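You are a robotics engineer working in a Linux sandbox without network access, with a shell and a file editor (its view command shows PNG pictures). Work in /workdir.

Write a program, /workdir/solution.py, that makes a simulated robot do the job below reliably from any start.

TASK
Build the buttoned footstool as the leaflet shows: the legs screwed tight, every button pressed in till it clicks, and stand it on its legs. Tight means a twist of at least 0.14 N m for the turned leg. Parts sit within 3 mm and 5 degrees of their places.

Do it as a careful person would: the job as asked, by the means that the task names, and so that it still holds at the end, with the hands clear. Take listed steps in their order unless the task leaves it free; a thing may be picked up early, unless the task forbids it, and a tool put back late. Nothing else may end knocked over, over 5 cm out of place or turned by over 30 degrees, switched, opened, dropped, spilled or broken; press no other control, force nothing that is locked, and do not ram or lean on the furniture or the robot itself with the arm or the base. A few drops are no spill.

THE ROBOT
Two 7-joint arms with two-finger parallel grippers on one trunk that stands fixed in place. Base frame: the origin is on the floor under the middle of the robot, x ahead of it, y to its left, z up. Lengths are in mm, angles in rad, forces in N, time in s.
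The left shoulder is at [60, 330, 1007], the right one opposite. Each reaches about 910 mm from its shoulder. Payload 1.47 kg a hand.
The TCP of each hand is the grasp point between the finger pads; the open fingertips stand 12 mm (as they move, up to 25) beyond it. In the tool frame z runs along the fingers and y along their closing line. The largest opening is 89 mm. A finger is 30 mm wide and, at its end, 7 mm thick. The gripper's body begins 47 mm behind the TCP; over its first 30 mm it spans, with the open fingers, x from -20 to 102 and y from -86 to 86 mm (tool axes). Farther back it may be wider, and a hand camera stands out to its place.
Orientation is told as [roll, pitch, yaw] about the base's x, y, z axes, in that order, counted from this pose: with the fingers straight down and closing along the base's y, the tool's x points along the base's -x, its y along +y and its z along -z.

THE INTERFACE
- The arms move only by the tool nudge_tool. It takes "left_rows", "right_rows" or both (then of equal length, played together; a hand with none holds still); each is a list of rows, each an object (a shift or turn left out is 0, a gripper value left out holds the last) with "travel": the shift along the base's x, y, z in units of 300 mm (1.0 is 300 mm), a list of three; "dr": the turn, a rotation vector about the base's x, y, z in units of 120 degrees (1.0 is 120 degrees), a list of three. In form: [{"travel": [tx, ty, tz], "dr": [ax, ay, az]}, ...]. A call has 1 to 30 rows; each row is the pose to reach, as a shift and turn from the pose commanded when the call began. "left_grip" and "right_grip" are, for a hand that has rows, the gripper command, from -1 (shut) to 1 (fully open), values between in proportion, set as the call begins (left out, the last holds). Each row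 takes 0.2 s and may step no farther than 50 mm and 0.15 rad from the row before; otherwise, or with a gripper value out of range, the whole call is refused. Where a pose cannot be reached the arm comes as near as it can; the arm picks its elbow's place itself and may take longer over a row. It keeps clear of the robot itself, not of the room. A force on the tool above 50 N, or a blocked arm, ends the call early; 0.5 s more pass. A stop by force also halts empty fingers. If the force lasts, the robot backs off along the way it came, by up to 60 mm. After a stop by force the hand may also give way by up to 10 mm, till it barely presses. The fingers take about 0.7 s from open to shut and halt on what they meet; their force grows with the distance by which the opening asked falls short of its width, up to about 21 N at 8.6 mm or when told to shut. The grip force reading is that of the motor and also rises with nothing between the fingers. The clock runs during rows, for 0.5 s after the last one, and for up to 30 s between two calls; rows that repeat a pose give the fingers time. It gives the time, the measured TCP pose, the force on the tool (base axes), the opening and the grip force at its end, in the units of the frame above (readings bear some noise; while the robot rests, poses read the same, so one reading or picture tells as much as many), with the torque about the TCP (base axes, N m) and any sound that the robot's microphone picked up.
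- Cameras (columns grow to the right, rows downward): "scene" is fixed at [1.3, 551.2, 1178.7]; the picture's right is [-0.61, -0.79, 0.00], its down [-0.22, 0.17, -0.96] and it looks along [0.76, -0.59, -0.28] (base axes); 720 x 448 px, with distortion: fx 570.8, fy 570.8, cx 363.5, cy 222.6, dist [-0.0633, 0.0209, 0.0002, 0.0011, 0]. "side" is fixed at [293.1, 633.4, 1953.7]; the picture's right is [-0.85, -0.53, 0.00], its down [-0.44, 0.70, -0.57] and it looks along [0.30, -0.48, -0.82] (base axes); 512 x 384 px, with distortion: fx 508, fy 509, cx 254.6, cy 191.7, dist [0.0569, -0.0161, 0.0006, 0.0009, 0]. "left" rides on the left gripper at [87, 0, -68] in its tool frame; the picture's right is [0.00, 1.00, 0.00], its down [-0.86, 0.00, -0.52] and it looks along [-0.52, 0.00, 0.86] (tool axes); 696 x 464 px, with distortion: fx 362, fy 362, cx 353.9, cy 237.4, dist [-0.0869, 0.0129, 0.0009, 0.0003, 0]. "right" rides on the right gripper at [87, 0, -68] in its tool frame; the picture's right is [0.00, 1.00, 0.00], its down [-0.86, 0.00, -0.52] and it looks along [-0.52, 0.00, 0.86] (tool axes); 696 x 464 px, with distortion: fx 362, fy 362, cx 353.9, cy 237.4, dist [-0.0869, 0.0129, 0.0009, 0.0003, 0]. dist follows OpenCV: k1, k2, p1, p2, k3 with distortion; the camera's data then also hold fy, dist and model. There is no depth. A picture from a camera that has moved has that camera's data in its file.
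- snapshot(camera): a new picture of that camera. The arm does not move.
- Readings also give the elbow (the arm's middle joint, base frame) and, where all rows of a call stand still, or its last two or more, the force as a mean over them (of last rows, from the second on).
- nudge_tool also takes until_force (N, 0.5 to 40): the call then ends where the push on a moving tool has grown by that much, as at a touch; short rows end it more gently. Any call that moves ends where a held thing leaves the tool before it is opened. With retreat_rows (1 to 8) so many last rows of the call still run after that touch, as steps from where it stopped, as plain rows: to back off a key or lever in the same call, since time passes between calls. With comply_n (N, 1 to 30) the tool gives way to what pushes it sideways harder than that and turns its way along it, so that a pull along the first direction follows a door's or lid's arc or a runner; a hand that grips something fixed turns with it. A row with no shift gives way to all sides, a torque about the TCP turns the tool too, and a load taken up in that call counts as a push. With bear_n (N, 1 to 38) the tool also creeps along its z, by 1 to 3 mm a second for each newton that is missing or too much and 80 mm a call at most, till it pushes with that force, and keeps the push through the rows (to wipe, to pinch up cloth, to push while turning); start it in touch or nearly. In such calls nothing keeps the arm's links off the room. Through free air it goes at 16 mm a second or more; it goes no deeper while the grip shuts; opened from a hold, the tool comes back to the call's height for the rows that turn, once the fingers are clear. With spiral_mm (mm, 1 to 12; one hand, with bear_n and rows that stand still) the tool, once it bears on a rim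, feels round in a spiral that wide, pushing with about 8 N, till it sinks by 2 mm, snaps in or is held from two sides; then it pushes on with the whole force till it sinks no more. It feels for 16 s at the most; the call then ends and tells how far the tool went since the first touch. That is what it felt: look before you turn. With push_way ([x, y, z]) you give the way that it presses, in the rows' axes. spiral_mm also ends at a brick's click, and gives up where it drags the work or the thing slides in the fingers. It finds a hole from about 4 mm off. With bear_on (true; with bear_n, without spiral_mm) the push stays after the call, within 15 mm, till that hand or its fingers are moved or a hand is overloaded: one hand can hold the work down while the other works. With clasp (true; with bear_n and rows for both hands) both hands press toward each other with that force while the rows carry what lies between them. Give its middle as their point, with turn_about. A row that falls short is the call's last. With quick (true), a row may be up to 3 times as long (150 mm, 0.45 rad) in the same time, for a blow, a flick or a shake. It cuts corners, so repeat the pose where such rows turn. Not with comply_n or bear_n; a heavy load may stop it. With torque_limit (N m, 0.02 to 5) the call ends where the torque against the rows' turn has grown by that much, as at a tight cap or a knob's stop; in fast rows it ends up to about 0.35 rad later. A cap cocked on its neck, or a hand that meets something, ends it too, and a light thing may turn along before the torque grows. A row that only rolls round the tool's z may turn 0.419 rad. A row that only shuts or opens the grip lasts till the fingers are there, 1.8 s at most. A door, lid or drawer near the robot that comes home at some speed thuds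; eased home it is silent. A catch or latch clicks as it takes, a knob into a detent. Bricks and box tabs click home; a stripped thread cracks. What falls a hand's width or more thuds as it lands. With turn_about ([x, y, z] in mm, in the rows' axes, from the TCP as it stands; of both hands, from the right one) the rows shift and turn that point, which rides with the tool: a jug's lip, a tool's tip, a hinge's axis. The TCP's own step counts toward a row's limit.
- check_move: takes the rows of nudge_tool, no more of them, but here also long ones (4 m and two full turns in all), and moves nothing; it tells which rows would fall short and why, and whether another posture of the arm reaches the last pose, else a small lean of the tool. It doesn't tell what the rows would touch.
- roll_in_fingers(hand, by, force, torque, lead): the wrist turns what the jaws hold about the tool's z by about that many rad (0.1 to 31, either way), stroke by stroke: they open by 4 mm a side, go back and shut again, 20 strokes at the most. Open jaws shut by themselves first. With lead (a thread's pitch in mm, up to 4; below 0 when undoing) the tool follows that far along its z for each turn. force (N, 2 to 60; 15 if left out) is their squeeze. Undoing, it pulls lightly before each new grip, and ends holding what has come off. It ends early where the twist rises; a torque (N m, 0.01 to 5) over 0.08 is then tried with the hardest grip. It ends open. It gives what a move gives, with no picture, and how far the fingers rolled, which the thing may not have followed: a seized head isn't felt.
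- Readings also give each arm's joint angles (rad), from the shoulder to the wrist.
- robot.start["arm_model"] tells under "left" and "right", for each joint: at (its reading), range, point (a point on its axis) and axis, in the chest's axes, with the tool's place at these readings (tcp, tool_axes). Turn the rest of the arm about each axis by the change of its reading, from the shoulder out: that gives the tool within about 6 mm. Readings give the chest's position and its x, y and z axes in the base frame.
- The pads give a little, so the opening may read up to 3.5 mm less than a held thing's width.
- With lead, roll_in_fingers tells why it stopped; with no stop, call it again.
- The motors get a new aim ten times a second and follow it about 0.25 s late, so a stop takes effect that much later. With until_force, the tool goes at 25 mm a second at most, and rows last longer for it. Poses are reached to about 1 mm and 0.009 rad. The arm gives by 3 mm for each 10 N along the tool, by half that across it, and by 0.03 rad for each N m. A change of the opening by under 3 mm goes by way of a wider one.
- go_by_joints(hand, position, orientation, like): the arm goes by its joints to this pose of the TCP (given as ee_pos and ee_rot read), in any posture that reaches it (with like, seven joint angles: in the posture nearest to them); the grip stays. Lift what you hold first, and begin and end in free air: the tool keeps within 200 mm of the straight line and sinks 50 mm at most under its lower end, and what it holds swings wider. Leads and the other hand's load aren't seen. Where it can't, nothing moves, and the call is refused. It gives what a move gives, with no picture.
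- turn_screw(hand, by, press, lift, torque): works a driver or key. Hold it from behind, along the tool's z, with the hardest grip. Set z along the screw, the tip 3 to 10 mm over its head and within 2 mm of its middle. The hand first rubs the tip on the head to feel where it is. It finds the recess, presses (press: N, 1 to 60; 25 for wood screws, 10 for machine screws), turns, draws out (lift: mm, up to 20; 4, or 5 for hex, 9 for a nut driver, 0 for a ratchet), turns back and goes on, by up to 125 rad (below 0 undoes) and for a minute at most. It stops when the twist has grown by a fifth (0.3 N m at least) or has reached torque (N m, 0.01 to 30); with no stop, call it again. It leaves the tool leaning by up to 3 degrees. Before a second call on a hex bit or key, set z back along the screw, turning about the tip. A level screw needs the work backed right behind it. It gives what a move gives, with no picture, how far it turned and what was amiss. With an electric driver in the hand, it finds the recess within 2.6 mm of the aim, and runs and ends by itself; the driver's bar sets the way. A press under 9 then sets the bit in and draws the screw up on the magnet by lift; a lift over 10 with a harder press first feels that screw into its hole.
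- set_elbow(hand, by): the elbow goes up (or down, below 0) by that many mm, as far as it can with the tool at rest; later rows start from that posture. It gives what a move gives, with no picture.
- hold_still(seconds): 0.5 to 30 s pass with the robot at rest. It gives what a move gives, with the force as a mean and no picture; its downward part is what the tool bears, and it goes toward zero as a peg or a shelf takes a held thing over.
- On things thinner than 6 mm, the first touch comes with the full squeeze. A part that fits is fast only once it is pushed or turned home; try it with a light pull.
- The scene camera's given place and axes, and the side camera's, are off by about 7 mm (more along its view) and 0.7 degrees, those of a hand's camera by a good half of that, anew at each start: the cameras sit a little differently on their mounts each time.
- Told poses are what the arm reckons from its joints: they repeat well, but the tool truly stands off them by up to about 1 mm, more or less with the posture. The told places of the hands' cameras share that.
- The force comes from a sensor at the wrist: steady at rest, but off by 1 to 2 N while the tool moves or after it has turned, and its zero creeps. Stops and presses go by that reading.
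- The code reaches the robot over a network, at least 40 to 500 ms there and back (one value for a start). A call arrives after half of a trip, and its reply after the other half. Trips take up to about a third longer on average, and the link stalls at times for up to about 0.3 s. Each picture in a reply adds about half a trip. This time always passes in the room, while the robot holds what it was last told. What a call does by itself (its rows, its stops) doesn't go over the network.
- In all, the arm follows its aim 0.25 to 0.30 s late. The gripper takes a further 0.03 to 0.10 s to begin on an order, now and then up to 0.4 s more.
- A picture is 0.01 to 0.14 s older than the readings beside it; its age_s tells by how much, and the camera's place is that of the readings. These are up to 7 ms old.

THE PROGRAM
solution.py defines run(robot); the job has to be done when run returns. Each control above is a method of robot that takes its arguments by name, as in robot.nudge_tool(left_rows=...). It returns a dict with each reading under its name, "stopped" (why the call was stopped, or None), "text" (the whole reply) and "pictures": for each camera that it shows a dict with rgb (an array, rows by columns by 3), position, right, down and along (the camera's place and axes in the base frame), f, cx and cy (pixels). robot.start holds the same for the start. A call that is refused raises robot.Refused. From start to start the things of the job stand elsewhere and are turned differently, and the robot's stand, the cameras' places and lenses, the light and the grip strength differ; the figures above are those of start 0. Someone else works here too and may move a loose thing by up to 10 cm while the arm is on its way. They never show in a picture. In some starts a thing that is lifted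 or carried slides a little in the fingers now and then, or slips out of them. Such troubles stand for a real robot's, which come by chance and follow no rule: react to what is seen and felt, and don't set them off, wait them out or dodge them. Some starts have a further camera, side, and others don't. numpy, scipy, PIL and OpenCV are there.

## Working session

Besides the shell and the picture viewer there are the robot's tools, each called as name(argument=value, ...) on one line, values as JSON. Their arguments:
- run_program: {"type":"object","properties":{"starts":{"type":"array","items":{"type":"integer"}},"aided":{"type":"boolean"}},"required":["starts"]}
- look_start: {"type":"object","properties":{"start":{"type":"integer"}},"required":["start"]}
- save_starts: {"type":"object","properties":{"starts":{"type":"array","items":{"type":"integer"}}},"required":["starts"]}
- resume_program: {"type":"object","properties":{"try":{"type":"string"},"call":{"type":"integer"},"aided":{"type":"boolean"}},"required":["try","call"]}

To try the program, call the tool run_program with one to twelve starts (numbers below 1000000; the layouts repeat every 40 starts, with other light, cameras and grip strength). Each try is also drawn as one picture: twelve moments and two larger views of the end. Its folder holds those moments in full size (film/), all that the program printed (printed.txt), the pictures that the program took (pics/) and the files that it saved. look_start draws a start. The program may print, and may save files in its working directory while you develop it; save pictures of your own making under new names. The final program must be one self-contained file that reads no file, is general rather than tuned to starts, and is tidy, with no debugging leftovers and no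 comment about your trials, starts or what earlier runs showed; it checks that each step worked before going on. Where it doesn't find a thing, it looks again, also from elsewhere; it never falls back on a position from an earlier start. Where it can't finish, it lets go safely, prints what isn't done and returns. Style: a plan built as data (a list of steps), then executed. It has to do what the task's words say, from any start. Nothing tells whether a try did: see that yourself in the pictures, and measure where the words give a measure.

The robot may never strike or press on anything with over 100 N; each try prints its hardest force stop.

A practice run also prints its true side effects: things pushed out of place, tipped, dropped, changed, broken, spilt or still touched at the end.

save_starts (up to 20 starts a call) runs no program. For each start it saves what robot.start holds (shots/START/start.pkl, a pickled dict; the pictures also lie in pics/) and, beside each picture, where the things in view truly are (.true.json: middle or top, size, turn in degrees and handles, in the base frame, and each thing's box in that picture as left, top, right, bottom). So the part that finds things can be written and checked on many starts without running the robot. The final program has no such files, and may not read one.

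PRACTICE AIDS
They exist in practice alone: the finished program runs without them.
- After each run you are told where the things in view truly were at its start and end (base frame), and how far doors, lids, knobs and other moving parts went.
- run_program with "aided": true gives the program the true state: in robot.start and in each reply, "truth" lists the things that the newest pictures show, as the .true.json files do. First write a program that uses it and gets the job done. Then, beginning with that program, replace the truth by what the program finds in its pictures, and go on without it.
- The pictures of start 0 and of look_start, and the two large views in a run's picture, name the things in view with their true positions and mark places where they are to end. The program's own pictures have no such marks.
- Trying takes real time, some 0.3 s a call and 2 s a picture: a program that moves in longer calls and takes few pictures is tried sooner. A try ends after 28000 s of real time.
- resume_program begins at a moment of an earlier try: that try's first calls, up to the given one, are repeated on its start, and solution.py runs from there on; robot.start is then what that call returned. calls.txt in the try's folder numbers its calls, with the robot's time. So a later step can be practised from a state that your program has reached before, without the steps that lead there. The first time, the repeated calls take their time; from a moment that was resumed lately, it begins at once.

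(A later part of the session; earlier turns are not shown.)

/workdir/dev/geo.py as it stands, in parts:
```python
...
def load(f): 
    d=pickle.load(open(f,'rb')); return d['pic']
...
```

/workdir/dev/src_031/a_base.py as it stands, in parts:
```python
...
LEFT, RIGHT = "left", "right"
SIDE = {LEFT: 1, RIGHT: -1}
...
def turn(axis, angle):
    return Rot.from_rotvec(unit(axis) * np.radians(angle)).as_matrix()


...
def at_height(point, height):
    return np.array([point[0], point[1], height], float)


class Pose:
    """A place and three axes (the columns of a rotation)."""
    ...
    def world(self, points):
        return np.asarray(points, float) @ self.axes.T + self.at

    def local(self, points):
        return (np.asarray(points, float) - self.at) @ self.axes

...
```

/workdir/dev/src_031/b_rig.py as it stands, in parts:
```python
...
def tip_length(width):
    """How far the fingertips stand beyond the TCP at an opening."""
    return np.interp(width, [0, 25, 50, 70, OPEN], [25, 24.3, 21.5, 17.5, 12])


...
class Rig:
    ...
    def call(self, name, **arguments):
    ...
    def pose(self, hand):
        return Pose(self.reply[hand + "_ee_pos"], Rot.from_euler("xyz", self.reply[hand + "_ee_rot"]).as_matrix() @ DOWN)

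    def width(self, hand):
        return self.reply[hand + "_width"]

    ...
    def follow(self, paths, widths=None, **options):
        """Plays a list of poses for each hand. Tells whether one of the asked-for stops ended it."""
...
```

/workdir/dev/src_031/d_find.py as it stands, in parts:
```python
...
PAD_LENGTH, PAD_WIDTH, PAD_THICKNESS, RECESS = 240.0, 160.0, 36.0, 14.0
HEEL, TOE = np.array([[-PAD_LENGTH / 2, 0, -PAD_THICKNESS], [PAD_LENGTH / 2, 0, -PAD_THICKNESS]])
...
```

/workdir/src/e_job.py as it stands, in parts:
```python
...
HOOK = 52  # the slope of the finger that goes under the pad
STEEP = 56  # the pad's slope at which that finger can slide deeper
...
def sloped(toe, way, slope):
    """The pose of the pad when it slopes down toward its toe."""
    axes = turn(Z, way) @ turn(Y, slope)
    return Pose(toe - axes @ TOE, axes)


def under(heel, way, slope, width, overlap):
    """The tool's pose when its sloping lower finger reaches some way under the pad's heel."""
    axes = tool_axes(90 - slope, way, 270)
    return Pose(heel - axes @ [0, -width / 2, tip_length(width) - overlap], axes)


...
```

```bash
cd /workdir && cat src/a_base.py src/b_rig.py; cat dev/x7.py; cat dev/hook.py; cat dev/mk.py
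```

```text
"""Builds the buttoned footstool: legs, turning it over, pad, buttons.

Lengths are in mm and angles in degrees, unless a name says otherwise.
"""
import re

import cv2
import numpy as np
from scipy.ndimage import gaussian_filter, gaussian_filter1d
from scipy.optimize import least_squares
from scipy.spatial import cKDTree
from scipy.spatial.transform import Rotation as Rot

LEFT, RIGHT = "left", "right"
SIDE = {LEFT: 1, RIGHT: -1}
X, Y, Z = np.eye(3)


class Trouble(Exception):
    """A step did not work out."""


class Refusal(Trouble):
    """The robot refused a call, and nothing moved."""


# ---------------------------------------------------------------- geometry

def unit(vector):
    return np.asarray(vector, float) / np.linalg.norm(vector)


def across(axis):
    """Two unit columns at right angles to an axis and to each other."""
    first = unit(np.cross(axis, np.eye(3)[np.abs(axis).argmin()]))
    return np.c_[first, np.cross(axis, first)]


def turn(axis, angle):
    return Rot.from_rotvec(unit(axis) * np.radians(angle)).as_matrix()


def heading(vector):
    return np.degrees(np.arctan2(vector[1], vector[0]))


def wrap(angle, period=360):
    return (angle + period / 2) % period - period / 2


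def flat_distance(a, b):
    return np.linalg.norm(np.subtract(a, b)[..., :2], axis=-1)


def at_height(point, height):
    return np.array([point[0], point[1], height], float)


class Pose:
    """A place and three axes (the columns of a rotation)."""

    def __init__(self, at, axes=np.eye(3)):
        self.at = np.array(at, float)
        self.axes = np.array(axes, float)

    def __matmul__(self, other):
        return Pose(self.world(other.at), self.axes @ other.axes)

    def __add__(self, shift):
        return Pose(self.at + shift, self.axes)

    def inverse(self):
        return Pose(-self.at @ self.axes, self.axes.T)

    def world(self, points):
        return np.asarray(points, float) @ self.axes.T + self.at

    def local(self, points):
        return (np.asarray(points, float) - self.at) @ self.axes

    def back(self, distance):
        return self + -distance * self.axes[:, 2]

    def swung(self, point, axis, angle):
        rotation = turn(axis, angle)
        return Pose(point + rotation @ (self.at - point), rotation @ self.axes)

    def dipped(self, angle):
        return self.swung(self.at, np.cross(Z, self.axes[:, 2]), angle)

    def turn_to(self, other):
        return Rot.from_matrix(other.axes @ self.axes.T).as_rotvec()

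    def toward(self, other, share):
        return Pose(self.at + share * (other.at - self.at),
                    Rot.from_rotvec(share * self.turn_to(other)).as_matrix() @ self.axes)


# ---------------------------------------------------------------- the robot

DOWN = np.diag([-1.0, 1.0, -1.0])
OPEN = 89.0
SHUT = 0.0
WRIST = 247.0  # behind the TCP
STRETCH = 730.0  # from the shoulder to the wrist
WALL_RAIL = (-435, 1125)  # y and z of the rail along the wall beside the right elbow
TUCK = {LEFT: 0.0, RIGHT: -0.6}  # swivel (rad) that keeps a low elbow away from it


def tool_axes(lean, way, spin=180):
    """Fingers leaning from straight down toward a heading; with spin 180 the camera is on top."""
    return turn(Z, way) @ turn(Y, -lean) @ turn(Z, spin) @ DOWN


def tip_length(width):
    """How far the fingertips stand beyond the TCP at an opening."""
    return np.interp(width, [0, 25, 50, 70, OPEN], [25, 24.3, 21.5, 17.5, 12])


def poke(point, axes):
    """The tool's pose when the lowest edge of its shut, leaning fingers is at a point."""
    return Pose(point - axes @ [-14 * np.sign(axes[2, 0]), 0, tip_length(SHUT)], axes)


class Arm:
    """One arm's kinematics, used to choose postures with the elbow upright."""

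    def __init__(self, model, chest):
        self.zero = np.array(model["at"])
        self.low, self.high = np.array(model["range"]).T + [[0.08], [-0.08]]
        self.low[3] = 0.45
        self.points = chest.world(model["point"])
        self.ways = np.array(model["axis"]) @ chest.axes.T
        self.tool = chest @ Pose(model["tcp"], np.array(model["tool_axes"]).T)
        self.shoulder = self.points[0]

    def forward(self, angles):
        """The tool's pose and a point of each joint."""
        link, joints = Pose(np.zeros(3)), []
        for point, rotation in zip(self.points, Rot.from_rotvec(self.ways * (angles - self.zero)[:, None]).as_matrix()):
            joints.append(link.world(point))
            link = link @ Pose(point - rotation @ point, rotation)
        return link @ self.tool, np.array(joints)

    def posture(self, goal, swivel=0.0):
        """Joint angles that reach a pose with the third joint near the given swivel (rad), or None."""
        def miss(angles, weight):
            tool = self.forward(angles)[0]
            return np.r_[tool.at - goal.at, 200 * tool.turn_to(goal), weight * (angles[2] - swivel)]

        if np.linalg.norm(goal.back(WRIST).at - self.shoulder) > STRETCH:
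            return None
        guesses = [[0.4, 0.5, swivel, 1.3, 0, 1.0, roll] for roll in (0, -2, 2)]
        for weight in (60, 3):
            for index, guess in enumerate(guesses):
                fit = least_squares(miss, guess, bounds=(self.low, self.high), args=(weight,),
                                    xtol=1e-4, ftol=1e-4, max_nfev=40)
                if np.linalg.norm(fit.fun[:6]) < 1 and abs(fit.x[2] - swivel) < 0.45 and abs(fit.fun[6]) < 6:
                    return fit.x
                guesses[index] = fit.x
        return None


class Rig:
    """The robot's calls, in terms of poses in the base frame."""

    def __init__(self, robot):
        self.robot = robot
        self.reply = robot.start
        chest = Pose(robot.start["chest position"], np.array(robot.start["chest axes"]).T)
        self.arms = {hand: Arm(robot.start["arm_model"][hand], chest) for hand in SIDE}
        self.aim = {hand: self.pose(hand) for hand in SIDE}
        self.mounts = {hand: np.zeros(6) for hand in SIDE}
        self.tints = dict.fromkeys(SIDE, 0.2)
        self.clicked = False

    def call(self, name, **arguments):
        try:
            reply = getattr(self.robot, name)(**arguments)
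        except self.robot.Refused as refusal:
            raise Refusal(f"{name} was refused: {refusal}") from refusal
        if "left_ee_pos" in reply:
            self.reply = reply
        self.clicked |= bool(re.search("heard:.*(snap|click)", reply["text"]))
        return reply

    def pose(self, hand):
        return Pose(self.reply[hand + "_ee_pos"], Rot.from_euler("xyz", self.reply[hand + "_ee_rot"]).as_matrix() @ DOWN)

    def width(self, hand):
        return self.reply[hand + "_width"]

    def holds(self, hand):
        return self.reply[hand + "_grip_force"] > 5 and self.width(hand) > 2

    def bearing(self, hand, point):
        return heading(point - self.arms[hand].shoulder)

    def reaches(self, hand, *poses):
        return all(self.arms[hand].posture(pose) is not None for pose in poses)

    def clears_wall(self, hand, pose):
        angles = self.arms[hand].posture(pose, TUCK[hand])
        return angles is not None and np.linalg.norm(self.arms[hand].forward(angles)[1][3, 1:] - WALL_RAIL) > 160

    def look(self, hand):
        view = View(self.call("snapshot", camera=hand)["pictures"][hand], hand, self.mounts[hand], self.tints[hand])
        view.hide_fingers(self.pose(hand), self.width(hand))
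        return view

    def hop(self, hand, goal, angles):
        reply = self.call("go_by_joints", hand=hand, position=goal.at.tolist(), like=angles.tolist(),
                          orientation=Rot.from_matrix(goal.axes @ DOWN).as_euler("xyz").tolist())
        self.aim[hand] = self.pose(hand) if reply["stopped"] else goal
        if reply["stopped"]:
            raise Trouble(reply["stopped"])

    def travel(self, hand, goal, swivel=0.0, stride=2.0):
        """Goes through free air by the joints, so that the elbow ends where it is meant to; if refused, in shorter hops."""
        arm, first = self.arms[hand], self.reply[hand + "_joint angles"]
        last = arm.posture(goal, swivel)
        if last is None:
            raise Trouble(f"the {hand} hand cannot reach {goal.at.round()}")
        lowest = min(goal.at[2], self.pose(hand).at[2])
        try:
            for angles in np.linspace(first, last, 2 + int(np.abs(last - first).max() / stride))[1:-1]:
                pose = arm.forward(angles)[0]
                self.hop(hand, pose + max(lowest - pose.at[2], 0) * Z, angles)
            self.hop(hand, goal, last)
        except Refusal:
            if stride < 0.6:
                raise
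            self.travel(hand, goal, swivel, stride / 2)

    def follow(self, paths, widths=None, **options):
        """Plays a list of poses for each hand. Tells whether one of the asked-for stops ended it."""
        for first in range(0, len(next(iter(paths.values()))), 30):
            arguments = dict(options)
            for hand, path in paths.items():
                aim = self.aim[hand]
                arguments[hand + "_rows"] = [{"travel": ((pose.at - aim.at) / 300).tolist(),
                                              "dr": (aim.turn_to(pose) / np.radians(120)).tolist()}
                                             for pose in path[first:first + 30]]
                if widths and widths.get(hand) is not None:
                    arguments[hand + "_grip"] = float(np.clip(2 * widths[hand] / OPEN - 1, -1, 1))
            reply = self.call("nudge_tool", **arguments)
            short = "out of reach" in reply["text"]
            for hand, path in paths.items():
                lost = reply["stopped"] or short or "bear_n" in options
                self.aim[hand] = self.pose(hand) if lost else path[first:first + 30][-1]
            if reply["stopped"] and "as was asked" in reply["stopped"]:
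                return True
            if reply["stopped"] or short:
                raise Trouble(reply["stopped"] or "a pose was out of reach")
        return False

    def move_both(self, goals, width=None, step=40.0, rest=0, **options):
        """Straight moves to a pose for each hand."""
        rows = 1
        for hand, goal in goals.items():
            aim = self.aim[hand]
            rows = max(rows, int(np.ceil(max(np.linalg.norm(goal.at - aim.at) / step,
                                             np.linalg.norm(aim.turn_to(goal)) / 0.13))))
        shares = np.minimum(np.arange(1, rows + rest + 1) / rows, 1)
        paths = {hand: [self.aim[hand].toward(goal, share) for share in shares] for hand, goal in goals.items()}
        return self.follow(paths, dict.fromkeys(goals, width), **options)

    def move(self, hand, goal, width=None, **options):
        return self.move_both({hand: goal}, width, **options)

    def shift(self, hand, by, width=None, **options):
        return self.move(hand, self.aim[hand] + by, width, **options)

    def grip(self, hands, width, rest=2):
        hands = [hands] if isinstance(hands, str) else hands
        self.move_both({hand: self.aim[hand] for hand in hands}, width, rest=rest)


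def _raise(job):
    rig = job.rig; rig.aim = {h: rig.pose(h) for h in SIDE}
    job.filled = [0, 1, 2, 3]; job.let_go()
    try: job.pick_pad(job.free_heel())
    except Trouble as e: print(e)
PLAN = [PLAN[0], ('drop', _raise, ())]


# ======== dev hook
import pickle as _pk, traceback as _tb, time as _tm
np.set_printoptions(precision=2, suppress=True, linewidth=200)
_N = [_BASE]; _TR = {}
def log(*a):
    with open('log.txt', 'a') as f: print('   #', *[round(float(x), 2) if isinstance(x, float) else x for x in a], file=f)
_call = Rig.call
def _logged(self, name, **kw):
    try: o = _call(self, name, **kw)
    except Trouble as e:
        log('REFUSED', e); raise
    _N[0] += 1
    with open('log.txt', 'a') as f:
        if name == 'snapshot':
            print(_N[0], 'snap', kw['camera'], file=f)
            _pk.dump({'pic': o['pictures'][kw['camera']], 'cam': kw['camera'], 'truth': o.get('truth'), 'mounts': self.mounts, 'tints': self.tints, 'read': {k: v for k, v in self.reply.items() if k != 'pictures'}}, open('v%03d.pkl' % _N[0], 'wb'))
            for t in o.get('truth') or []:
                k = (t['name'], tuple(t['centre']), t.get('yaw'), t.get('tilt'))
                if k not in _TR and 'board' not in t['name'] and 'leaflet' not in t['name']:
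                    _TR[k] = 1; print('      TRUE', *k, t.get('foot_top_z'), file=f)
        elif 'left_ee_pos' in o:
            hs = [h for h in SIDE if h + '_rows' in kw or kw.get('hand') == h] or list(SIDE)
            for h in hs:
                print(_N[0], name[:5], h[0].upper(), 't', o['t'], o[h + '_ee_pos'], 'F', o[h + '_force'], 'T', o[h + '_wrist_torque'], 'w', o[h + '_width'], 'g', o[h + '_grip_force'], 'q', np.round(o[h + '_joint angles'], 1).tolist(), 'ey', round(o[h + '_elbow'][1]), file=f)
            ex = [l for l in o['text'].split('\n') if not l.startswith(('left_', 'right_', 't:', 'chest', 'pictures', 'truth', 'left joints allow', 'right joints allow'))]
            if ex: print('      !', ' | '.join(ex).replace("the force on the tool changed by as much as was asked; the commanded pose now lies on the row's line, as far along as the tool got", 'touch')[:500], file=f)
        else: print(_N[0], name, o['text'][:300].replace('\n', ' | '), file=f)
    return o
Rig.call = _logged
_init = Job.__init__
def _init2(self, robot):
    st = _pk.loads(_STATE) if _STATE else None
    if st:
        for k, v in st['start'].items(): robot.start[k] = v
    _init(self, robot)
    for t in robot.start.get('truth') or []: _TR[(t['name'], tuple(t['centre']), t.get('yaw'), t.get('tilt'))] = 1
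    if st:
        self.__dict__.update(_un(st['job'])); self.rig.mounts = st['mounts']; self.rig.tints = st.get('tints', self.rig.tints); self.rig.aim = _un(st['aim'])
        if not isinstance(self.pad_place, Pose): self.pad_place = same_way(self.pad, Pose(Z))
Job.__init__ = _init2
def _en(v):
    if isinstance(v, Pose): return ('POSE', v.at.tolist(), v.axes.tolist())
    if isinstance(v, dict): return {k: _en(x) for k, x in v.items()}
    if isinstance(v, (list, tuple)): return type(v)(_en(x) for x in v)
    return v
def _un(v):
    if isinstance(v, tuple) and len(v) == 3 and isinstance(v[0], str) and v[0] == 'POSE': return Pose(v[1], v[2])
    if isinstance(v, dict): return {k: _un(x) for k, x in v.items()}
    if isinstance(v, (list, tuple)): return type(v)(_un(x) for x in v)
    return v
def _dump(job, i):
    _pk.dump({'call': _N[0], 'job': _en({k: v for k, v in job.__dict__.items() if k != 'rig'}), 'mounts': job.rig.mounts, 'tints': job.rig.tints, 'aim': _en(job.rig.aim),
              'start': {k: job.rig.robot.start[k] for k in ('arm_model', 'chest position', 'chest axes')}}, open('state_%d.pkl' % i, 'wb'))
def _wrap(i, name, step):
    def go(job, *a):
        log('=== STEP', i, name, 'call', _N[0], 't', job.rig.reply['t'], 'cpu %.0f' % _tm.process_time())
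        try: r = step(job, *a)
        except Exception as e:
            log('TROUBLE', repr(e), _tb.format_exc() if not isinstance(e, Trouble) else [f.name for f in _tb.extract_tb(e.__traceback__)]); raise
        _dump(job, i + 1)
        return r
    return go
PLAN = [(s[0], _wrap(i, s[0], s[1]), *s[2:]) for i, s in enumerate(PLAN)][_FIRST:_LAST]

_run = run
def run(robot):
    try: _run(robot)
    except Exception as e:
        log('CRASH', _tb.format_exc()); print('CRASH', repr(e)[:200])
"""mk.py [--from RUN STEP] [--to STEP] [--extra FILE] [--final]"""
import sys,glob,pickle
a=sys.argv[1:]
s=''.join(open(f).read() for f in sorted(glob.glob('/workdir/src/*.py')))
if '--final' not in a:
    st,first,base,last=b'',0,0,None
    if '--from' in a:
        run,first=a[a.index('--from')+1],int(a[a.index('--from')+2])
        st=open(f'{run}/state_{first}.pkl','rb').read(); base=pickle.loads(st)['call']; print('resume',run,'call',base)
    if '--to' in a: last=int(a[a.index('--to')+1])
    if '--extra' in a: s+='\n\n'+open(a[a.index('--extra')+1]).read()
    s+=f'\n_STATE={st!r}\n_FIRST={first}\n_LAST={last}\n_BASE={base}\n'+open('/workdir/dev/hook.py').read()
compile(s,'s','exec'); open('/workdir/solution.py','w').write(s)
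```

```bash
cd /workdir && cut -c1-220 runs/033_start42/log.txt | tail -50; ls runs/033_start42 runs/033_start42/film
```

```text
35 nudge L t 149.8 [664.1, 427.5, 837.2] F [1.1, -0.5, -0.9] T [0.08, 0.19, 0.01] w 0.0 g 17.9 q [-0.2, 0.5, 0.0, 1.7, 0.0, 0.8, -0.0] ey 361
36 nudge L t 151.2 [664.0, 427.3, 812.6] F [1.2, -0.2, -0.6] T [0.03, 0.2, -0.01] w 0.0 g 18.4 q [-0.2, 0.6, 0.0, 1.7, 0.0, 0.7, -0.0] ey 363
37 nudge L t 157.9 [645.5, 388.4, 812.4] F [0.1, 1.9, 0.9] T [0.0, 0.05, 0.0] w 0.0 g 18.1 q [-0.1, 0.5, 0.0, 1.8, -0.0, 0.7, 0.0] ey 349
38 nudge L t 159.3 [643.2, 385.2, 813.3] F [-0.8, 2.4, 0.8] T [0.02, -0.03, -0.01] w 0.0 g 18.2 q [-0.1, 0.5, 0.0, 1.8, -0.0, 0.7, 0.1] ey 348
39 nudge L t 160.4 [646.7, 389.1, 813.3] F [-0.3, 0.1, 0.0] T [-0.01, -0.04, -0.01] w 0.0 g 18.0 q [-0.1, 0.5, 0.0, 1.8, -0.0, 0.7, 0.0] ey 349
40 nudge L t 161.3 [645.6, 389.2, 837.6] F [-0.3, 0.2, -0.5] T [-0.03, -0.06, -0.01] w 0.0 g 18.5 q [-0.1, 0.5, 0.0, 1.8, -0.0, 0.7, 0.0] ey 348
41 nudge L t 163.1 [641.2, 388.8, 999.8] F [-0.2, 0.1, -0.2] T [-0.02, -0.02, 0.01] w 50.0 g 0.1 q [-0.1, 0.3, 0.0, 1.6, -0.0, 1.1, 0.0] ey 343
42 go_by L t 164.9 [620.1, 312.9, 986.2] F [-0.7, 0.0, -0.2] T [0.01, -0.1, 0.01] w 50.0 g 0.1 q [-0.0, -0.0, 0.1, 2.2, -0.0, 0.4, 0.0] ey 328
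43 snap left
      TRUE footstool frame (723.0, -16.0, 789.0) -89.0 180 [769.0, 809.0]
      TRUE stool pad (687.0, 277.0, 799.0) -6.0 0 [781.0, 817.0]
   # pad [686.38 277.3  816.22] -5.95 [566.97 289.94 780.48] [ 0.   -0.01  1.  ]
   # push left [-72.  80.   0.] 41.59
44 go_by L t 167.1 [632.4, 380.5, 1019.2] F [0.1, -0.2, -0.1] T [0.04, 0.0, 0.01] w 50.0 g 0.0 q [-0.1, 0.2, 0.0, 1.6, -0.0, 1.2, -0.0] ey 341
45 nudge L t 169.4 [635.6, 380.1, 856.8] F [0.0, 0.5, -0.1] T [-0.07, 0.01, -0.01] w 0.0 g 21.2 q [-0.1, 0.4, 0.0, 1.9, 0.0, 0.8, -0.0] ey 345
46 nudge L t 170.7 [636.2, 380.1, 832.8] F [-0.2, 0.3, -0.2] T [-0.04, -0.04, -0.01] w 0.0 g 21.3 q [-0.1, 0.4, 0.0, 1.9, 0.0, 0.7, -0.0] ey 346
47 nudge L t 176.1 [632.5, 348.6, 832.6] F [-0.9, -0.3, 1.6] T [0.0, 0.07, -0.01] w 0.0 g 21.1 q [-0.0, 0.4, 0.0, 1.9, -0.0, 0.7, 0.0] ey 337
      ! stopped in row 24 (left hand): touch
48 nudge L t 177.5 [633.5, 356.3, 832.4] F [0.1, 0.1, 0.1] T [-0.02, 0.01, -0.01] w 0.0 g 21.2 q [-0.1, 0.4, 0.0, 1.9, -0.0, 0.7, 0.0] ey 339
49 nudge L t 178.4 [632.6, 355.5, 855.9] F [0.1, 0.0, -0.5] T [-0.01, 0.02, 0.0] w 0.0 g 21.7 q [-0.1, 0.4, 0.0, 1.9, -0.0, 0.8, 0.0] ey 338
50 nudge L t 180.1 [628.9, 355.0, 1019.1] F [0.2, -0.4, -0.5] T [0.05, 0.03, 0.01] w 50.5 g 0.0 q [-0.1, 0.2, 0.0, 1.6, -0.0, 1.2, 0.0] ey 336
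51 go_by L t 181.9 [629.4, 280.9, 985.4] F [-0.4, -0.2, 0.3] T [0.01, -0.04, 0.04] w 50.5 g 0.0 q [0.0, 0.0, 0.1, 2.2, -0.0, 0.4, 0.0] ey 325
52 snap left
      TRUE stool pad (695.0, 264.0, 799.0) 4.0 0 [781.0, 817.0]
   # pad [694.73 264.36 816.36] 4.2 [574.84 255.9  780.99] [ 0.01 -0.01  1.  ]
   # push left [-120.   48.   -0.] 25.8
53 go_by L t 184.1 [541.2, 300.4, 1020.1] F [0.1, 0.1, 0.1] T [-0.01, 0.05, 0.0] w 50.5 g 0.1 q [-0.0, -0.1, 0.1, 2.0, 0.0, 1.1, 0.0] ey 327
54 nudge L t 186.4 [545.8, 300.0, 857.9] F [0.2, 0.3, 0.1] T [-0.05, 0.04, -0.02] w 0.0 g 22.7 q [0.0, 0.1, 0.1, 2.2, -0.0, 0.7, 0.0] ey 327
55 nudge L t 187.7 [545.4, 300.0, 833.0] F [0.2, 0.0, 0.5] T [-0.01, 0.02, 0.0] w 0.0 g 22.6 q [0.0, 0.2, 0.1, 2.3, -0.0, 0.6, 0.0] ey 326
56 nudge L t 193.1 [579.6, 302.3, 833.4] F [-1.0, -0.3, 0.6] T [0.06, -0.04, 0.0] w 0.0 g 22.4 q [0.1, 0.3, 0.0, 2.1, -0.0, 0.6, 0.0] ey 323
57 nudge L t 194.4 [573.8, 302.1, 832.6] F [0.0, -0.1, 0.2] T [0.01, 0.01, 0.0] w 0.0 g 23.3 q [0.1, 0.3, 0.0, 2.2, -0.0, 0.6, 0.0] ey 323
58 nudge L t 195.3 [573.5, 302.5, 857.7] F [0.5, 0.0, -0.3] T [-0.01, 0.06, -0.01] w 0.0 g 22.5 q [0.1, 0.2, 0.0, 2.1, -0.0, 0.7, 0.0] ey 324
59 nudge L t 197.1 [569.1, 302.1, 1019.5] F [0.1, 0.2, -0.9] T [-0.03, -0.01, -0.01] w 50.0 g 0.0 q [0.1, 0.0, 0.0, 1.9, -0.0, 1.1, 0.0] ey 327
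60 go_by L t 198.8 [638.3, 269.7, 985.1] F [-0.4, -0.1, 0.2] T [0.02, -0.04, 0.02] w 50.0 g 0.0 q [0.1, 0.1, 0.0, 2.1, -0.0, 0.4, -0.0] ey 323
61 snap left
      TRUE stool pad (717.0, 260.0, 799.0) -1.0 0 [781.0, 817.0]
   # pad [716.93 259.61 816.16] -1.34 [596.78 262.66 780.78] [ 0.   -0.01  1.  ]
62 go_by L t 201.4 [638.1, 282.1, 944.1] F [-0.5, -0.5, 0.0] T [0.05, -0.06, 0.04] w 50.0 g 0.0 q [0.2, 0.1, -0.1, 2.2, -0.3, 0.2, 1.1] ey 321
63 go_by L t 203.6 [615.2, 262.0, 899.0] F [-1.1, -0.4, 0.3] T [0.04, -0.12, 0.04] w 50.0 g 0.1 q [0.3, 0.2, -0.3, 2.4, -0.6, -0.0, 2.3] ey 313
64 nudge L t 205.6 [615.4, 262.1, 816.0] F [-0.5, -0.1, 0.7] T [0.01, -0.02, 0.02] w 79.9 g 0.1 q [0.7, 0.5, -0.7, 2.3, -0.7, -0.3, 2.4] ey 250
65 nudge L t 208.1 [615.4, 262.4, 809.0] F [-0.1, 0.4, 0.7] T [-0.03, -0.02, -0.02] w 79.9 g 0.0 q [0.7, 0.5, -0.7, 2.3, -0.7, -0.4, 2.4] ey 246
      ! stopped in row 9 (left hand): touch
   # board touch [ 0.55  0.16 -0.82]
66 nudge L t 210.1 [626.6, 262.1, 809.4] F [-0.7, -0.3, -0.6] T [0.05, -0.04, 0.02] w 79.9 g 0.3 q [0.6, 0.5, -0.6, 2.3, -0.7, -0.3, 2.5] ey 251
67 nudge L t 216.6 [739.0, 259.3, 993.6] F [-0.1, 0.4, -0.3] T [-0.06, -0.04, -0.03] w 79.9 g 0.1 q [-0.2, 0.4, 0.3, 1.8, -0.3, 0.5, 1.9] ey 338
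68 nudge L t 219.1 [753.7, 258.7, 971.5] F [-0.4, 0.5, 0.2] T [-0.06, -0.03, -0.04] w 79.9 g 0.1 q [-0.1, 0.4, 0.3, 1.7, -0.3, 0.4, 1.9] ey 338
69 nudge L t 220.6 [746.5, 258.9, 971.8] F [0.0, 0.4, 0.1] T [-0.04, 0.0, -0.04] w 68.0 g 0.0 q [-0.1, 0.4, 0.3, 1.8, -0.3, 0.4, 1.9] ey 337
70 nudge L t 222.1 [740.5, 259.6, 970.6] F [-0.3, 0.4, -0.1] T [-0.04, -0.04, -0.05] w 55.9 g 0.1 q [-0.1, 0.4, 0.3, 1.8, -0.3, 0.4, 1.9] ey 337
71 nudge L t 223.5 [734.4, 259.3, 968.3] F [-0.5, 0.0, 0.2] T [0.0, -0.05, -0.01] w 44.0 g 0.0 q [-0.1, 0.4, 0.3, 1.8, -0.3, 0.4, 1.9] ey 337
72 nudge L t 224.8 [730.5, 259.9, 967.1] F [-0.5, 0.3, -0.2] T [-0.03, -0.07, -0.02] w 0.0 g 18.3 q [-0.1, 0.4, 0.3, 1.8, -0.3, 0.4, 1.9] ey 337
runs/033_start42:
calls.txt
film
film.png
log.txt
pics
printed.txt
solution.py
state_2.pkl
v031.pkl
v033.pkl
v043.pkl
v052.pkl
v061.pkl

runs/033_start42/film:
00_138s.png
01_145s.png
02_158s.png
03_158s.png
04_167s.png
05_176s.png
06_186s.png
07_197s.png
08_208s.png
09_208s.png
10_219s.png
11_225s.png
```

View /workdir/runs/033_start42/film.png

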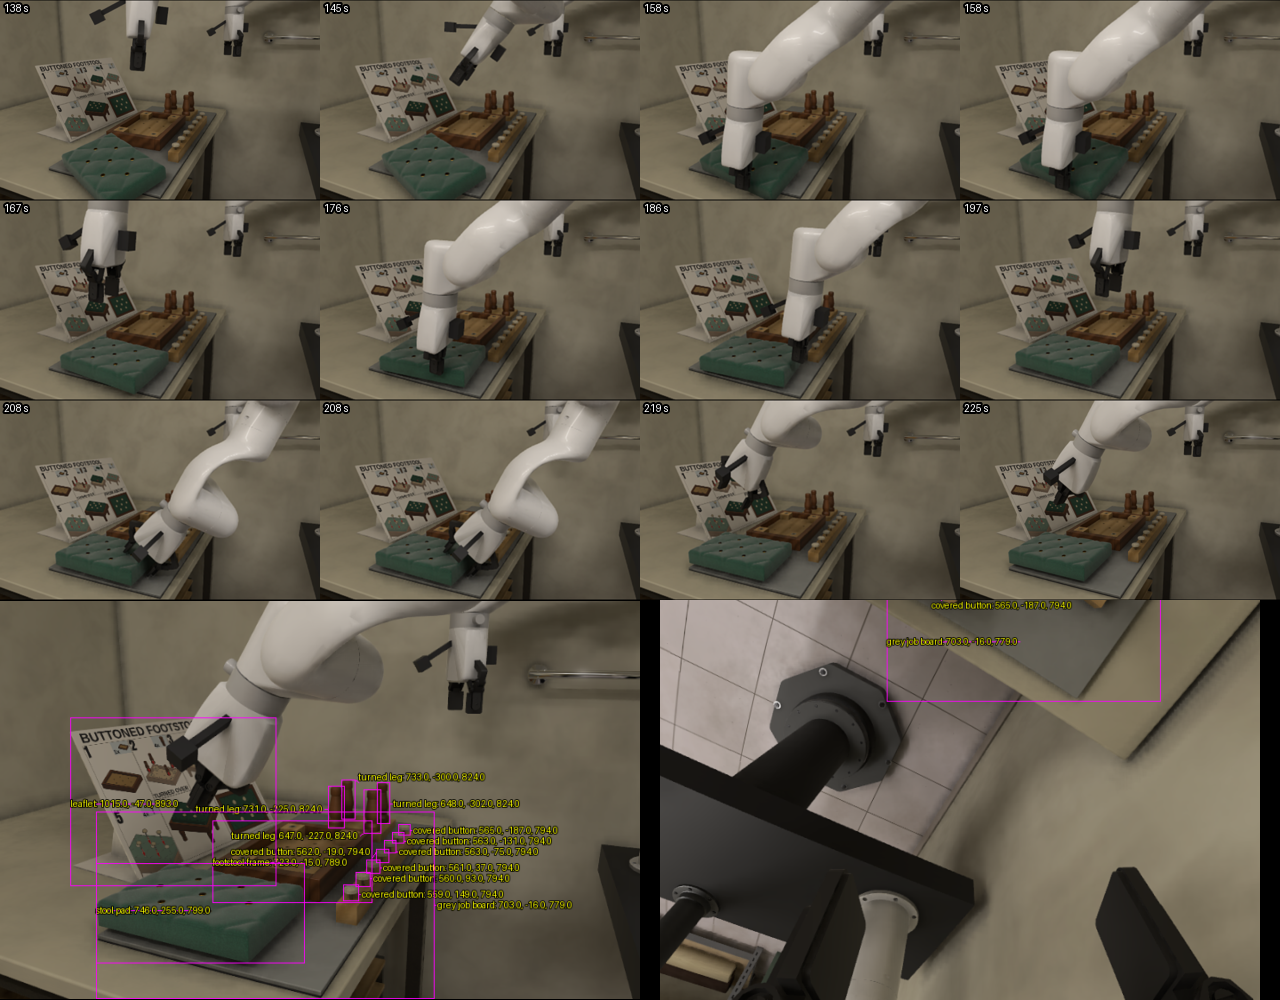

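```bash
cd /workdir && cat src/c_view.py | head -5; sed -n 1,75p src/d_find.py; cat dev/x6.py; ls dev; ls runs | tail -40
```

```text
# ---------------------------------------------------------------- pictures

def contrast(change):
    """The size of a change in log colour; hue counts for more than brightness, which shadows change too."""
    level = change.mean(-1)
# ---------------------------------------------------------------- the parts

# The frame's own axes: x along its length, z toward the legs, the origin in the middle of its underside.
HALF_LENGTH, HALF_WIDTH, THICKNESS, RAIL, DECK_DEPTH = 140.0, 100.0, 40.0, 18.0, 22.5
HOLES = np.array([[0, 0, 0], [76, 0, 0], [-76, 0, 0], [38, 43, 0], [38, -43, 0], [-38, 43, 0], [-38, -43, 0]], float)
SOCKETS = np.array([[102, 62, 0], [102, -62, 0], [-102, 62, 0], [-102, -62, 0]], float)
UNDER_MARKS = [(hole - DECK_DEPTH * Z, 3.6) for hole in HOLES] + [(socket, 7.5) for socket in SOCKETS]
EYELETS = [(hole, 5.5) for hole in HOLES]

# A leg's heights count from its collar toward its foot.
LEG_LENGTH, STUD, BELLY, FOOT, KNOB, RACKED_LEG = 90.0, 15.0, 35.0, 80.0, 26.0, 18.0
LEG = Solid(turned([(0, 17.5), (12, 17.5), (17.5, 12.5), (26, 14.9), (35, 15.8), (50, 14), (70.5, 10.7), (74, 13),
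                    (86, 13), (90, 10)]))
STOOL = Solid(slab(HALF_LENGTH, HALF_WIDTH, -THICKNESS, 0), *(LEG.stacks[0] + socket for socket in SOCKETS))
FRAME_CORNERS = np.array([[x, y, z] for x in (HALF_LENGTH, -HALF_LENGTH) for y in (HALF_WIDTH, -HALF_WIDTH)
                          for z in (0, -THICKNESS)])
STOOL_CORNERS = np.vstack([FRAME_CORNERS] + [SOCKETS + [0, y, z] for y, z in ((13, 86), (-13, 86), (10, 90), (-10, 90))])

# The pad's own axes: x along its length, from the heel that is held to the toe; the origin at the middle eyelet.
PAD_LENGTH, PAD_WIDTH, PAD_THICKNESS, RECESS = 240.0, 160.0, 36.0, 14.0
HEEL, TOE = np.array([[-PAD_LENGTH / 2, 0, -PAD_THICKNESS], [PAD_LENGTH / 2, 0, -PAD_THICKNESS]])
PAD_CORNERS = slab(PAD_LENGTH / 2, PAD_WIDTH / 2, -PAD_THICKNESS, 0)[:, ::60].reshape(-1, 3)
DECK_MARKS = [(hole + (RECESS - THICKNESS) * Z, 3.6) for hole in HOLES]

# A button's heights count from the top of its head.
BUTTON_LENGTH, HEAD_HEIGHT, HEAD_WIDTH, RACKED_BUTTON = 50.0, 9.0, 22.6, 50.0
HEAD = Solid(turned([(-9, 11.3), (-4, 11.3), (-2.3, 9), (-1, 6), (0, 3)]))


def find_pattern(view, pixels, plane=np.eye(3)):
    """The pose of the seven button holes among some pixels, parallel to a plane with the given axes; or None."""
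    rays = view.rays(pixels) @ plane
    rays = rays[rays[:, 2] < -0.3]
    dots = (rays[:, 0] + 1j * rays[:, 1]) / -rays[:, 2]
    model = HOLES[:, 0] + 1j * HOLES[:, 1]
    best, found = 4.5, None
    for a in dots:
        for b in dots:
            scale = (b - a) / model[1]
            if not 1 / 450 < abs(scale) < 1 / 90:
                continue
            miss = np.abs((dots[None] - a) / scale - model[:, None])
            near = miss.min(1) < 7
            score = np.sum(1 - (miss.min(1)[near] / 7) ** 2)
            if score > best and near.sum() >= 6:
                scale, middle = np.polyfit(model[near], dots[miss.argmin(1)[near]], 1)
                best, found = score, Pose(np.array([middle.real, middle.imag, -1]) / abs(scale), turn(Z, np.angle(scale, True)))
    return found and Pose(view.origin, plane) @ found


def sight_marks(view, pose, marks, search=4.0):
    """The marks (point, radius) of a part that show near their expected places, and their pixels."""
    seen = [(point, view.disc(pose.world(point), pose.axes, radius, search)) for point, radius in marks
            if view.shows(pose.world(point))]
    seen = [(point, pixel) for point, pixel in seen if pixel is not None]
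    return np.reshape([point for point, _ in seen], (-1, 3)), np.reshape([pixel for _, pixel in seen], (-1, 2))


def fit_marks(view, pose, marks, search=4.0, free=False, least=4):
    """A part's pose from its marks, or None. Unless it is free, it only slides and turns on the level."""
    points, pixels = sight_marks(view, pose, marks, search)
    if len(points) < least:
        return None

    def moved(change):
        x, y, yaw, z, roll, pitch = np.r_[change, np.zeros(6 - len(change))]
        return Pose(pose.at + [x, y, z], Rot.from_rotvec(np.array([roll, pitch, yaw]) / 100).as_matrix() @ pose.axes)

    fit = least_squares(lambda change: (view.project(moved(change).world(points)) - pixels).ravel(),
                        np.zeros(6 if free else 3), loss="soft_l1")
    good = np.linalg.norm(fit.fun.reshape(-1, 2), axis=1) < 2.5
    return moved(fit.x) if good.sum() >= max(least, 0.7 * len(points)) else None


def same_way(pose, like):
def _drop_pad(job):
    rig = job.rig
    rng = np.random.default_rng(int(job.frame.at[0] * 100))
    _travel = rig.travel
    job.filled = [0, 1, 2, 3]; job.turn_frame = lambda q: None
    for k in range(3):
        n = [rng.integers(2, 5) if k < 2 else 4]; log('DROP at', n[0])
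        def travel(hand, goal, swivel=0.0, stride=2.0):
            _travel(hand, goal, swivel, stride)
            if stride == 1 and rig.holds(LEFT):
                n[0] -= 1
                if not n[0]:
                    if k == 2: raise Trouble('END')
                    rig.grip(LEFT, 50, rest=3); rig.grip(LEFT, 60, rest=3); rig.move(LEFT, rig.aim[LEFT].back(30)); raise Trouble('forced drop')
        rig.travel = travel
        try: job.carry_pad(job.pick_pad(job.free_heel()))
        except Trouble as e:
            log('T', e)
            if 'END' in str(e) or not ('forced' in str(e) or 'left the tool' in str(e)): print(k, str(e)[:80]); break
        job.let_go(); job.take_stock()
    del job.turn_frame
PLAN = [PLAN[0], ('drop', _drop_pad, ())]
ba.pkl
e1.py
e2.py
e3.py
e4.py
e5.py
ed.py
env.py
geo.py
hook.py
kin.py
lg.sh
lib0.py
mk.py
mont.py
shape.py
sol_017.py
src_017
src_020
src_027
src_031
stats.py
t1.py
t10.py
t11.py
t12.py
t13.py
t14.py
t15.py
t16.py
t17.py
t18.py
t19.py
t2.py
t20.py
t21.py
t22.py
t23.py
t3.py
t4.py
t5.py
t6.py
t7.py
t8.py
t9.py
vis.py
x1.py
x2.py
x3.py
x4.py
x5.py
x6.py
x7.py
024_start52
025_start52
026_start52
027_start43
027_start44
027_start46
027_start47
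027_start48
027_start50
027_start51
027_start52
027_start53
027_start54
027_start58
027_start59
028_start40
028_start41
028_start42
028_start43
028_start44
028_start45
028_start46
028_start47
028_start48
028_start49
029_start40
029_start42
029_start43
029_start44
029_start47
029_start50
030_start42
031_start40
031_start42
031_start43
031_start47
031_start51
031_start52
032_start42
033_start42
```

```bash
cd /workdir && tail -16 runs/033_start42/calls.txt | cut -c1-120; cat dev/env.py | head -60; python3 -c "
import pickle
s=pickle.load(open('runs/029_start42/state_1.pkl','rb'))
print(s['start']['arm_model']['left']['range'])"
```

```text
105 194.4 s nudge_tool
106 195.3 s nudge_tool
107 197.1 s nudge_tool
108 198.8 s go_by_joints
109 199.1 s snapshot
110 201.4 s go_by_joints
111 203.6 s go_by_joints
112 205.6 s nudge_tool
113 208.1 s nudge_tool
114 210.1 s nudge_tool
115 216.6 s nudge_tool
116 219.1 s nudge_tool
117 220.6 s nudge_tool
118 222.1 s nudge_tool
119 223.5 s nudge_tool
120 224.8 s nudge_tool
import glob,pickle,time,sys
for _f in sorted(glob.glob('/workdir/src/*.py')): exec(compile(open(_f).read(),_f,'exec'))
np.set_printoptions(precision=2,suppress=True,linewidth=200)
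log=print
def loadv(f,mount=None):
    d=pickle.load(open(f,'rb')); cam=d.get('cam') or ('left' if 'left' in f else 'right')
    v=View(d['pic'],cam,mount if mount is not None else d.get('mounts',{}).get(cam,np.zeros(6)),d.get('tints',{}).get(cam,0.2)); v.truth=d['truth']; v.read=r=d['read']; v.cam=cam
    if cam in SIDE:
        v.tool=Pose(r[cam+'_ee_pos'],Rot.from_euler('xyz',r[cam+'_ee_rot']).as_matrix()@DOWN); v.hide_fingers(v.tool,r[cam+'_width'])
    return v
_s=pickle.load(open('/workdir/shots/0/start.pkl','rb'))
ARMS={h:Arm(_s['arm_model'][h],Pose(_s['chest position'])) for h in SIDE}
def track(hand,q,path):
    A=ARMS[hand]; out=[]
    for g in path:
        for _ in range(12):
            t,j=A.forward(q); e=np.r_[g.at-t.at,200*t.turn_to(g)]
            if np.linalg.norm(e)<0.2: break
            J=np.array([ (lambda u: np.r_[u.at-t.at,200*t.turn_to(u)]/1e-4)(A.forward(q+1e-4*np.eye(7)[i])[0]) for i in range(7)]).T
            d=J.T@np.linalg.solve(J@J.T+25*np.eye(6),e); q=q+d*min(1,0.2/np.abs(d).max())
        out.append((q,j,np.linalg.norm(e)))
    return out
def crop(v,pts,zoom=4,pad=15,size=None,gain=1.0):
    pts=np.reshape(pts,(-1,2)); c=(pts.min(0)+pts.max(0))/2; r=size or int((pts.max(0)-pts.min(0)).max()/2+pad)
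    M=np.array([[zoom,0,zoom*(r-c[0])],[0,zoom,zoom*(r-c[1])]],float)
    im=cv2.warpAffine(np.clip(v.rgb[...,::-1]*gain,0,255).astype(np.uint8),M,(2*r*zoom,2*r*zoom),flags=cv2.INTER_CUBIC)
    for p in pts: cv2.circle(im,tuple(np.round(M@np.r_[p,1]).astype(int)),1,(0,255,255),-1)
    return im
def _un(v):
    if isinstance(v, tuple) and len(v) == 3 and isinstance(v[0], str) and v[0] == 'POSE': return Pose(v[1], v[2])
    if isinstance(v, dict): return {k: _un(x) for k, x in v.items()}
    if isinstance(v, (list, tuple)): return type(v)(_un(x) for x in v)
    return v
def state(run,i): return _un(pickle.load(open(f'runs/{run}/state_{i}.pkl','rb')))
def before(run,key):
    out=[]
    for l in open(f'runs/{run}/log.txt'):
        if ' snap ' in l and l[0].isdigit(): last=f'runs/{run}/v{int(l.split()[0]):03d}.pkl'
        if l.startswith('   # '+key): out.append(last)
    return out
def true(v,name): return [np.array(x['centre']) for x in v.truth if name in x['name']]
def tourviews(run,k=0):
    last=before(run,'stock')[k]; fs=sorted(glob.glob(f'runs/{run}/v*.pkl')); i=fs.index(last); return [loadv(f) for f in fs[i-9:i+1]]
class Mock(Rig):
    def __init__(self):
        self.arms=ARMS; self.aim={h:Pose(REST[h],tool_axes(0,0,SIDE[h]*150)) for h in SIDE}; self.w=dict.fromkeys(SIDE,50)
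    def pose(self,h): return self.aim[h]
    def width(self,h): return max(self.w[h],26)
    def holds(self,h): return self.w[h]==0
    def travel(self,h,g,swivel=0):
        q=self.arms[h].posture(g,swivel)
        if q is None: raise Trouble('reach')
        if np.linalg.norm(g.at-REST[h])>5: print('      travel',h,g.at.round(),q)
        self.aim[h]=g
    def follow(self,paths,widths=None,**k):
        for h,p in paths.items():
            self.aim[h]=p[-1]
            if widths and widths.get(h) is not None: self.w[h]=widths[h]
def mockjob(run,step):
    job=Job.__new__(Job); job.__dict__.update(state(run,step)['job']); job.rig=Mock(); s1=state(run,1)['job']
[[-3.05433, 3.05433], [-2.02458, 2.05949], [-3.05433, 3.05433], [-0.05236, 3.15905], [-3.05433, 3.05433], [-1.65806, 3.10669], [-3.05433, 3.05433]]
```

```bash
cd /workdir && cat > dev/x8.py <<'E'
def _true_pad(job, note):
    rig = job.rig
    t = [t for t in rig.call('snapshot', camera='scene')['truth'] if 'pad' in t['name']][0]
    c, s = np.array(t['centre']), np.radians(t['tilt'])
    heel = c + [-120*np.cos(s)-18*np.sin(s), 0, 120*np.sin(s)-18*np.cos(s)]; toe = c + [120*np.cos(s)-18*np.sin(s), 0, -120*np.sin(s)-18*np.cos(s)]
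    l = rig.pose(LEFT).local(heel); w = rig.width(LEFT)
    print(note, 'tilt', t['tilt'], 'yaw', t['yaw'], 'toe', toe[[0, 2]].round(1), 'overlap %.1f' % (tip_length(w) - l[2]), 'gap %.1f' % (l[1] + w/2), 'q', np.round(rig.reply['left_joint angles'], 2)[[2, 4, 5]], 'err', (rig.pose(LEFT).at - rig.aim[LEFT].at).round(1))
def _raise(job):
    rig = job.rig; rig.aim = {h: rig.pose(h) for h in SIDE}
    self = job; self.pad = Pose([716.93,259.61,816.16], turn(Z, -1.34)); way = -1.34; ahead = turn(Z, way) @ X
    toe = at_height(self.pad.world(TOE), self.board.at[2])
    slopes = np.linspace(1 + np.degrees((self.pad.world(HEEL)[2] - toe[2]) / PAD_LENGTH), STEEP, 29)
    heels = [sloped(toe + (2 + slope / 12) * ahead, way, slope).world(HEEL) for slope in slopes]
    path = [under(heel, way, max(slope, HOOK), 80, 9) for heel, slope in zip(heels, slopes)]
    _true_pad(job, 'begin')
    for i in range(0, 29, 3):
        rig.follow({LEFT: path[i:i+3]}); _true_pad(job, '%.0f' % slopes[i:i+3][-1])
PLAN = [PLAN[0], ('drop', _raise, ())]
E
python3 dev/mk.py --extra dev/x8.py --from runs/029_start42 1
```

```text
resume runs/029_start42 call 29
```

resume_program(try="033_start42", call=114, aided=true)

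```text
start 42: the program ran to its end; ended at 227 s after 21 calls; force stops 0; side effects: none; picture: runs/034_start42/film.png
truly, at the start (base frame, mm): footstool frame middle [723.0, -15.0, 789.0], turned -89.0 degrees; stool pad middle [729.0, 245.0, 799.0], turned 1.0 degrees; turned leg middle [648.0, -302.0, 824.0], turned -89.0 degrees; turned leg middle [647.0, -227.0, 824.0], turned -89.0 degrees; turned leg middle [733.0, -300.0, 824.0], turned -89.0 degrees; turned leg middle [732.0, -225.0, 824.0], turned -89.0 degrees; covered button middle [559.0, 149.0, 794.0], turned -89.0 degrees; covered button middle [560.0, 93.0, 794.0], turned -89.0 degrees; covered button middle [561.0, 37.0, 794.0], turned -89.0 degrees; covered button middle [561.0, -19.0, 794.0], turned -89.0 degrees; covered button middle [562.0, -75.0, 794.0], turned -89.0 degrees; covered button middle [563.0, -131.0, 794.0], turned -89.0 degrees; covered button middle [564.0, -187.0, 794.0], turned -89.0 degrees; grey job board middle [703.0, -16.0, 779.0], turned -89.0 degrees
truly, at the end (base frame, mm): footstool frame middle [723.0, -15.0, 789.0], turned -89.0 degrees; stool pad middle [747.0, 252.0, 799.0], turned 3.0 degrees; turned leg middle [648.0, -302.0, 824.0], turned -89.0 degrees; turned leg middle [647.0, -227.0, 824.0], turned -89.0 degrees; turned leg middle [733.0, -300.0, 824.0], turned -89.0 degrees; turned leg middle [732.0, -225.0, 824.0], turned -89.0 degrees; covered button middle [559.0, 149.0, 794.0], turned -89.0 degrees; covered button middle [560.0, 93.0, 794.0], turned -89.0 degrees; covered button middle [561.0, 37.0, 794.0], turned -89.0 degrees; covered button middle [562.0, -19.0, 794.0], turned -89.0 degrees; covered button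 middle [563.0, -75.0, 794.0], turned -89.0 degrees; covered button middle [563.0, -131.0, 794.0], turned -89.0 degrees; covered button middle [565.0, -187.0, 794.0], turned -89.0 degrees; grey job board middle [703.0, -16.0, 779.0], turned -89.0 degrees; leaflet middle [1015.0, -47.0, 893.0], turned -96.0 degrees
begin tilt 0 yaw -2.0 toe [839. 781.] overlap 9.4 gap 1.0 q [-0.65 -0.72 -0.34] err [0. 0. 0.]
8 tilt 5 yaw -1.0 toe [842.  778.6] overlap 7.2 gap 0.2 q [-0.59 -0.76 -0.28] err [-0.3 -0.1  1.1]
13 tilt 12 yaw -2.0 toe [844.6 772.4] overlap 6.0 gap 1.6 q [-0.46 -0.8  -0.18] err [0.2 0.1 0.9]
19 tilt 0 yaw 3.0 toe [867. 781.] overlap -50.3 gap -29.6 q [-0.25 -0.78 -0.09] err [ 0.3 -0.7  0.6]
24 tilt 0 yaw 3.0 toe [867. 781.] overlap -62.6 gap -49.7 q [-0.06 -0.67 -0.01] err [-0.5 -0.4  1. ]
30 tilt 0 yaw 3.0 toe [867. 781.] overlap -71.1 gap -71.4 q [ 0.06 -0.56  0.05] err [ 0.2 -0.2  0.3]
36 tilt 0 yaw 3.0 toe [867. 781.] overlap -79.3 gap -94.2 q [ 0.14 -0.46  0.12] err [-0.1 -0.1  1.1]
41 tilt 0 yaw 3.0 toe [867. 781.] overlap -83.2 gap -116.6 q [ 0.18 -0.4   0.18] err [ 0.1 -0.3 -0.2]
47 tilt 0 yaw 3.0 toe [867. 781.] overlap -86.6 gap -140.2 q [ 0.26 -0.4   0.24] err [-0.2  0.   0.1]
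52 tilt 0 yaw 3.0 toe [867. 781.] overlap -89.3 gap -163.8 q [ 0.28 -0.37  0.32] err [ 0.1 -0.3  1. ]
56 tilt 0 yaw 3.0 toe [867. 781.] overlap -99.5 gap -172.9 q [ 0.3  -0.32  0.47] err [ 0.3 -0.8  0.6]
The footstool is built and stands on its legs.
```

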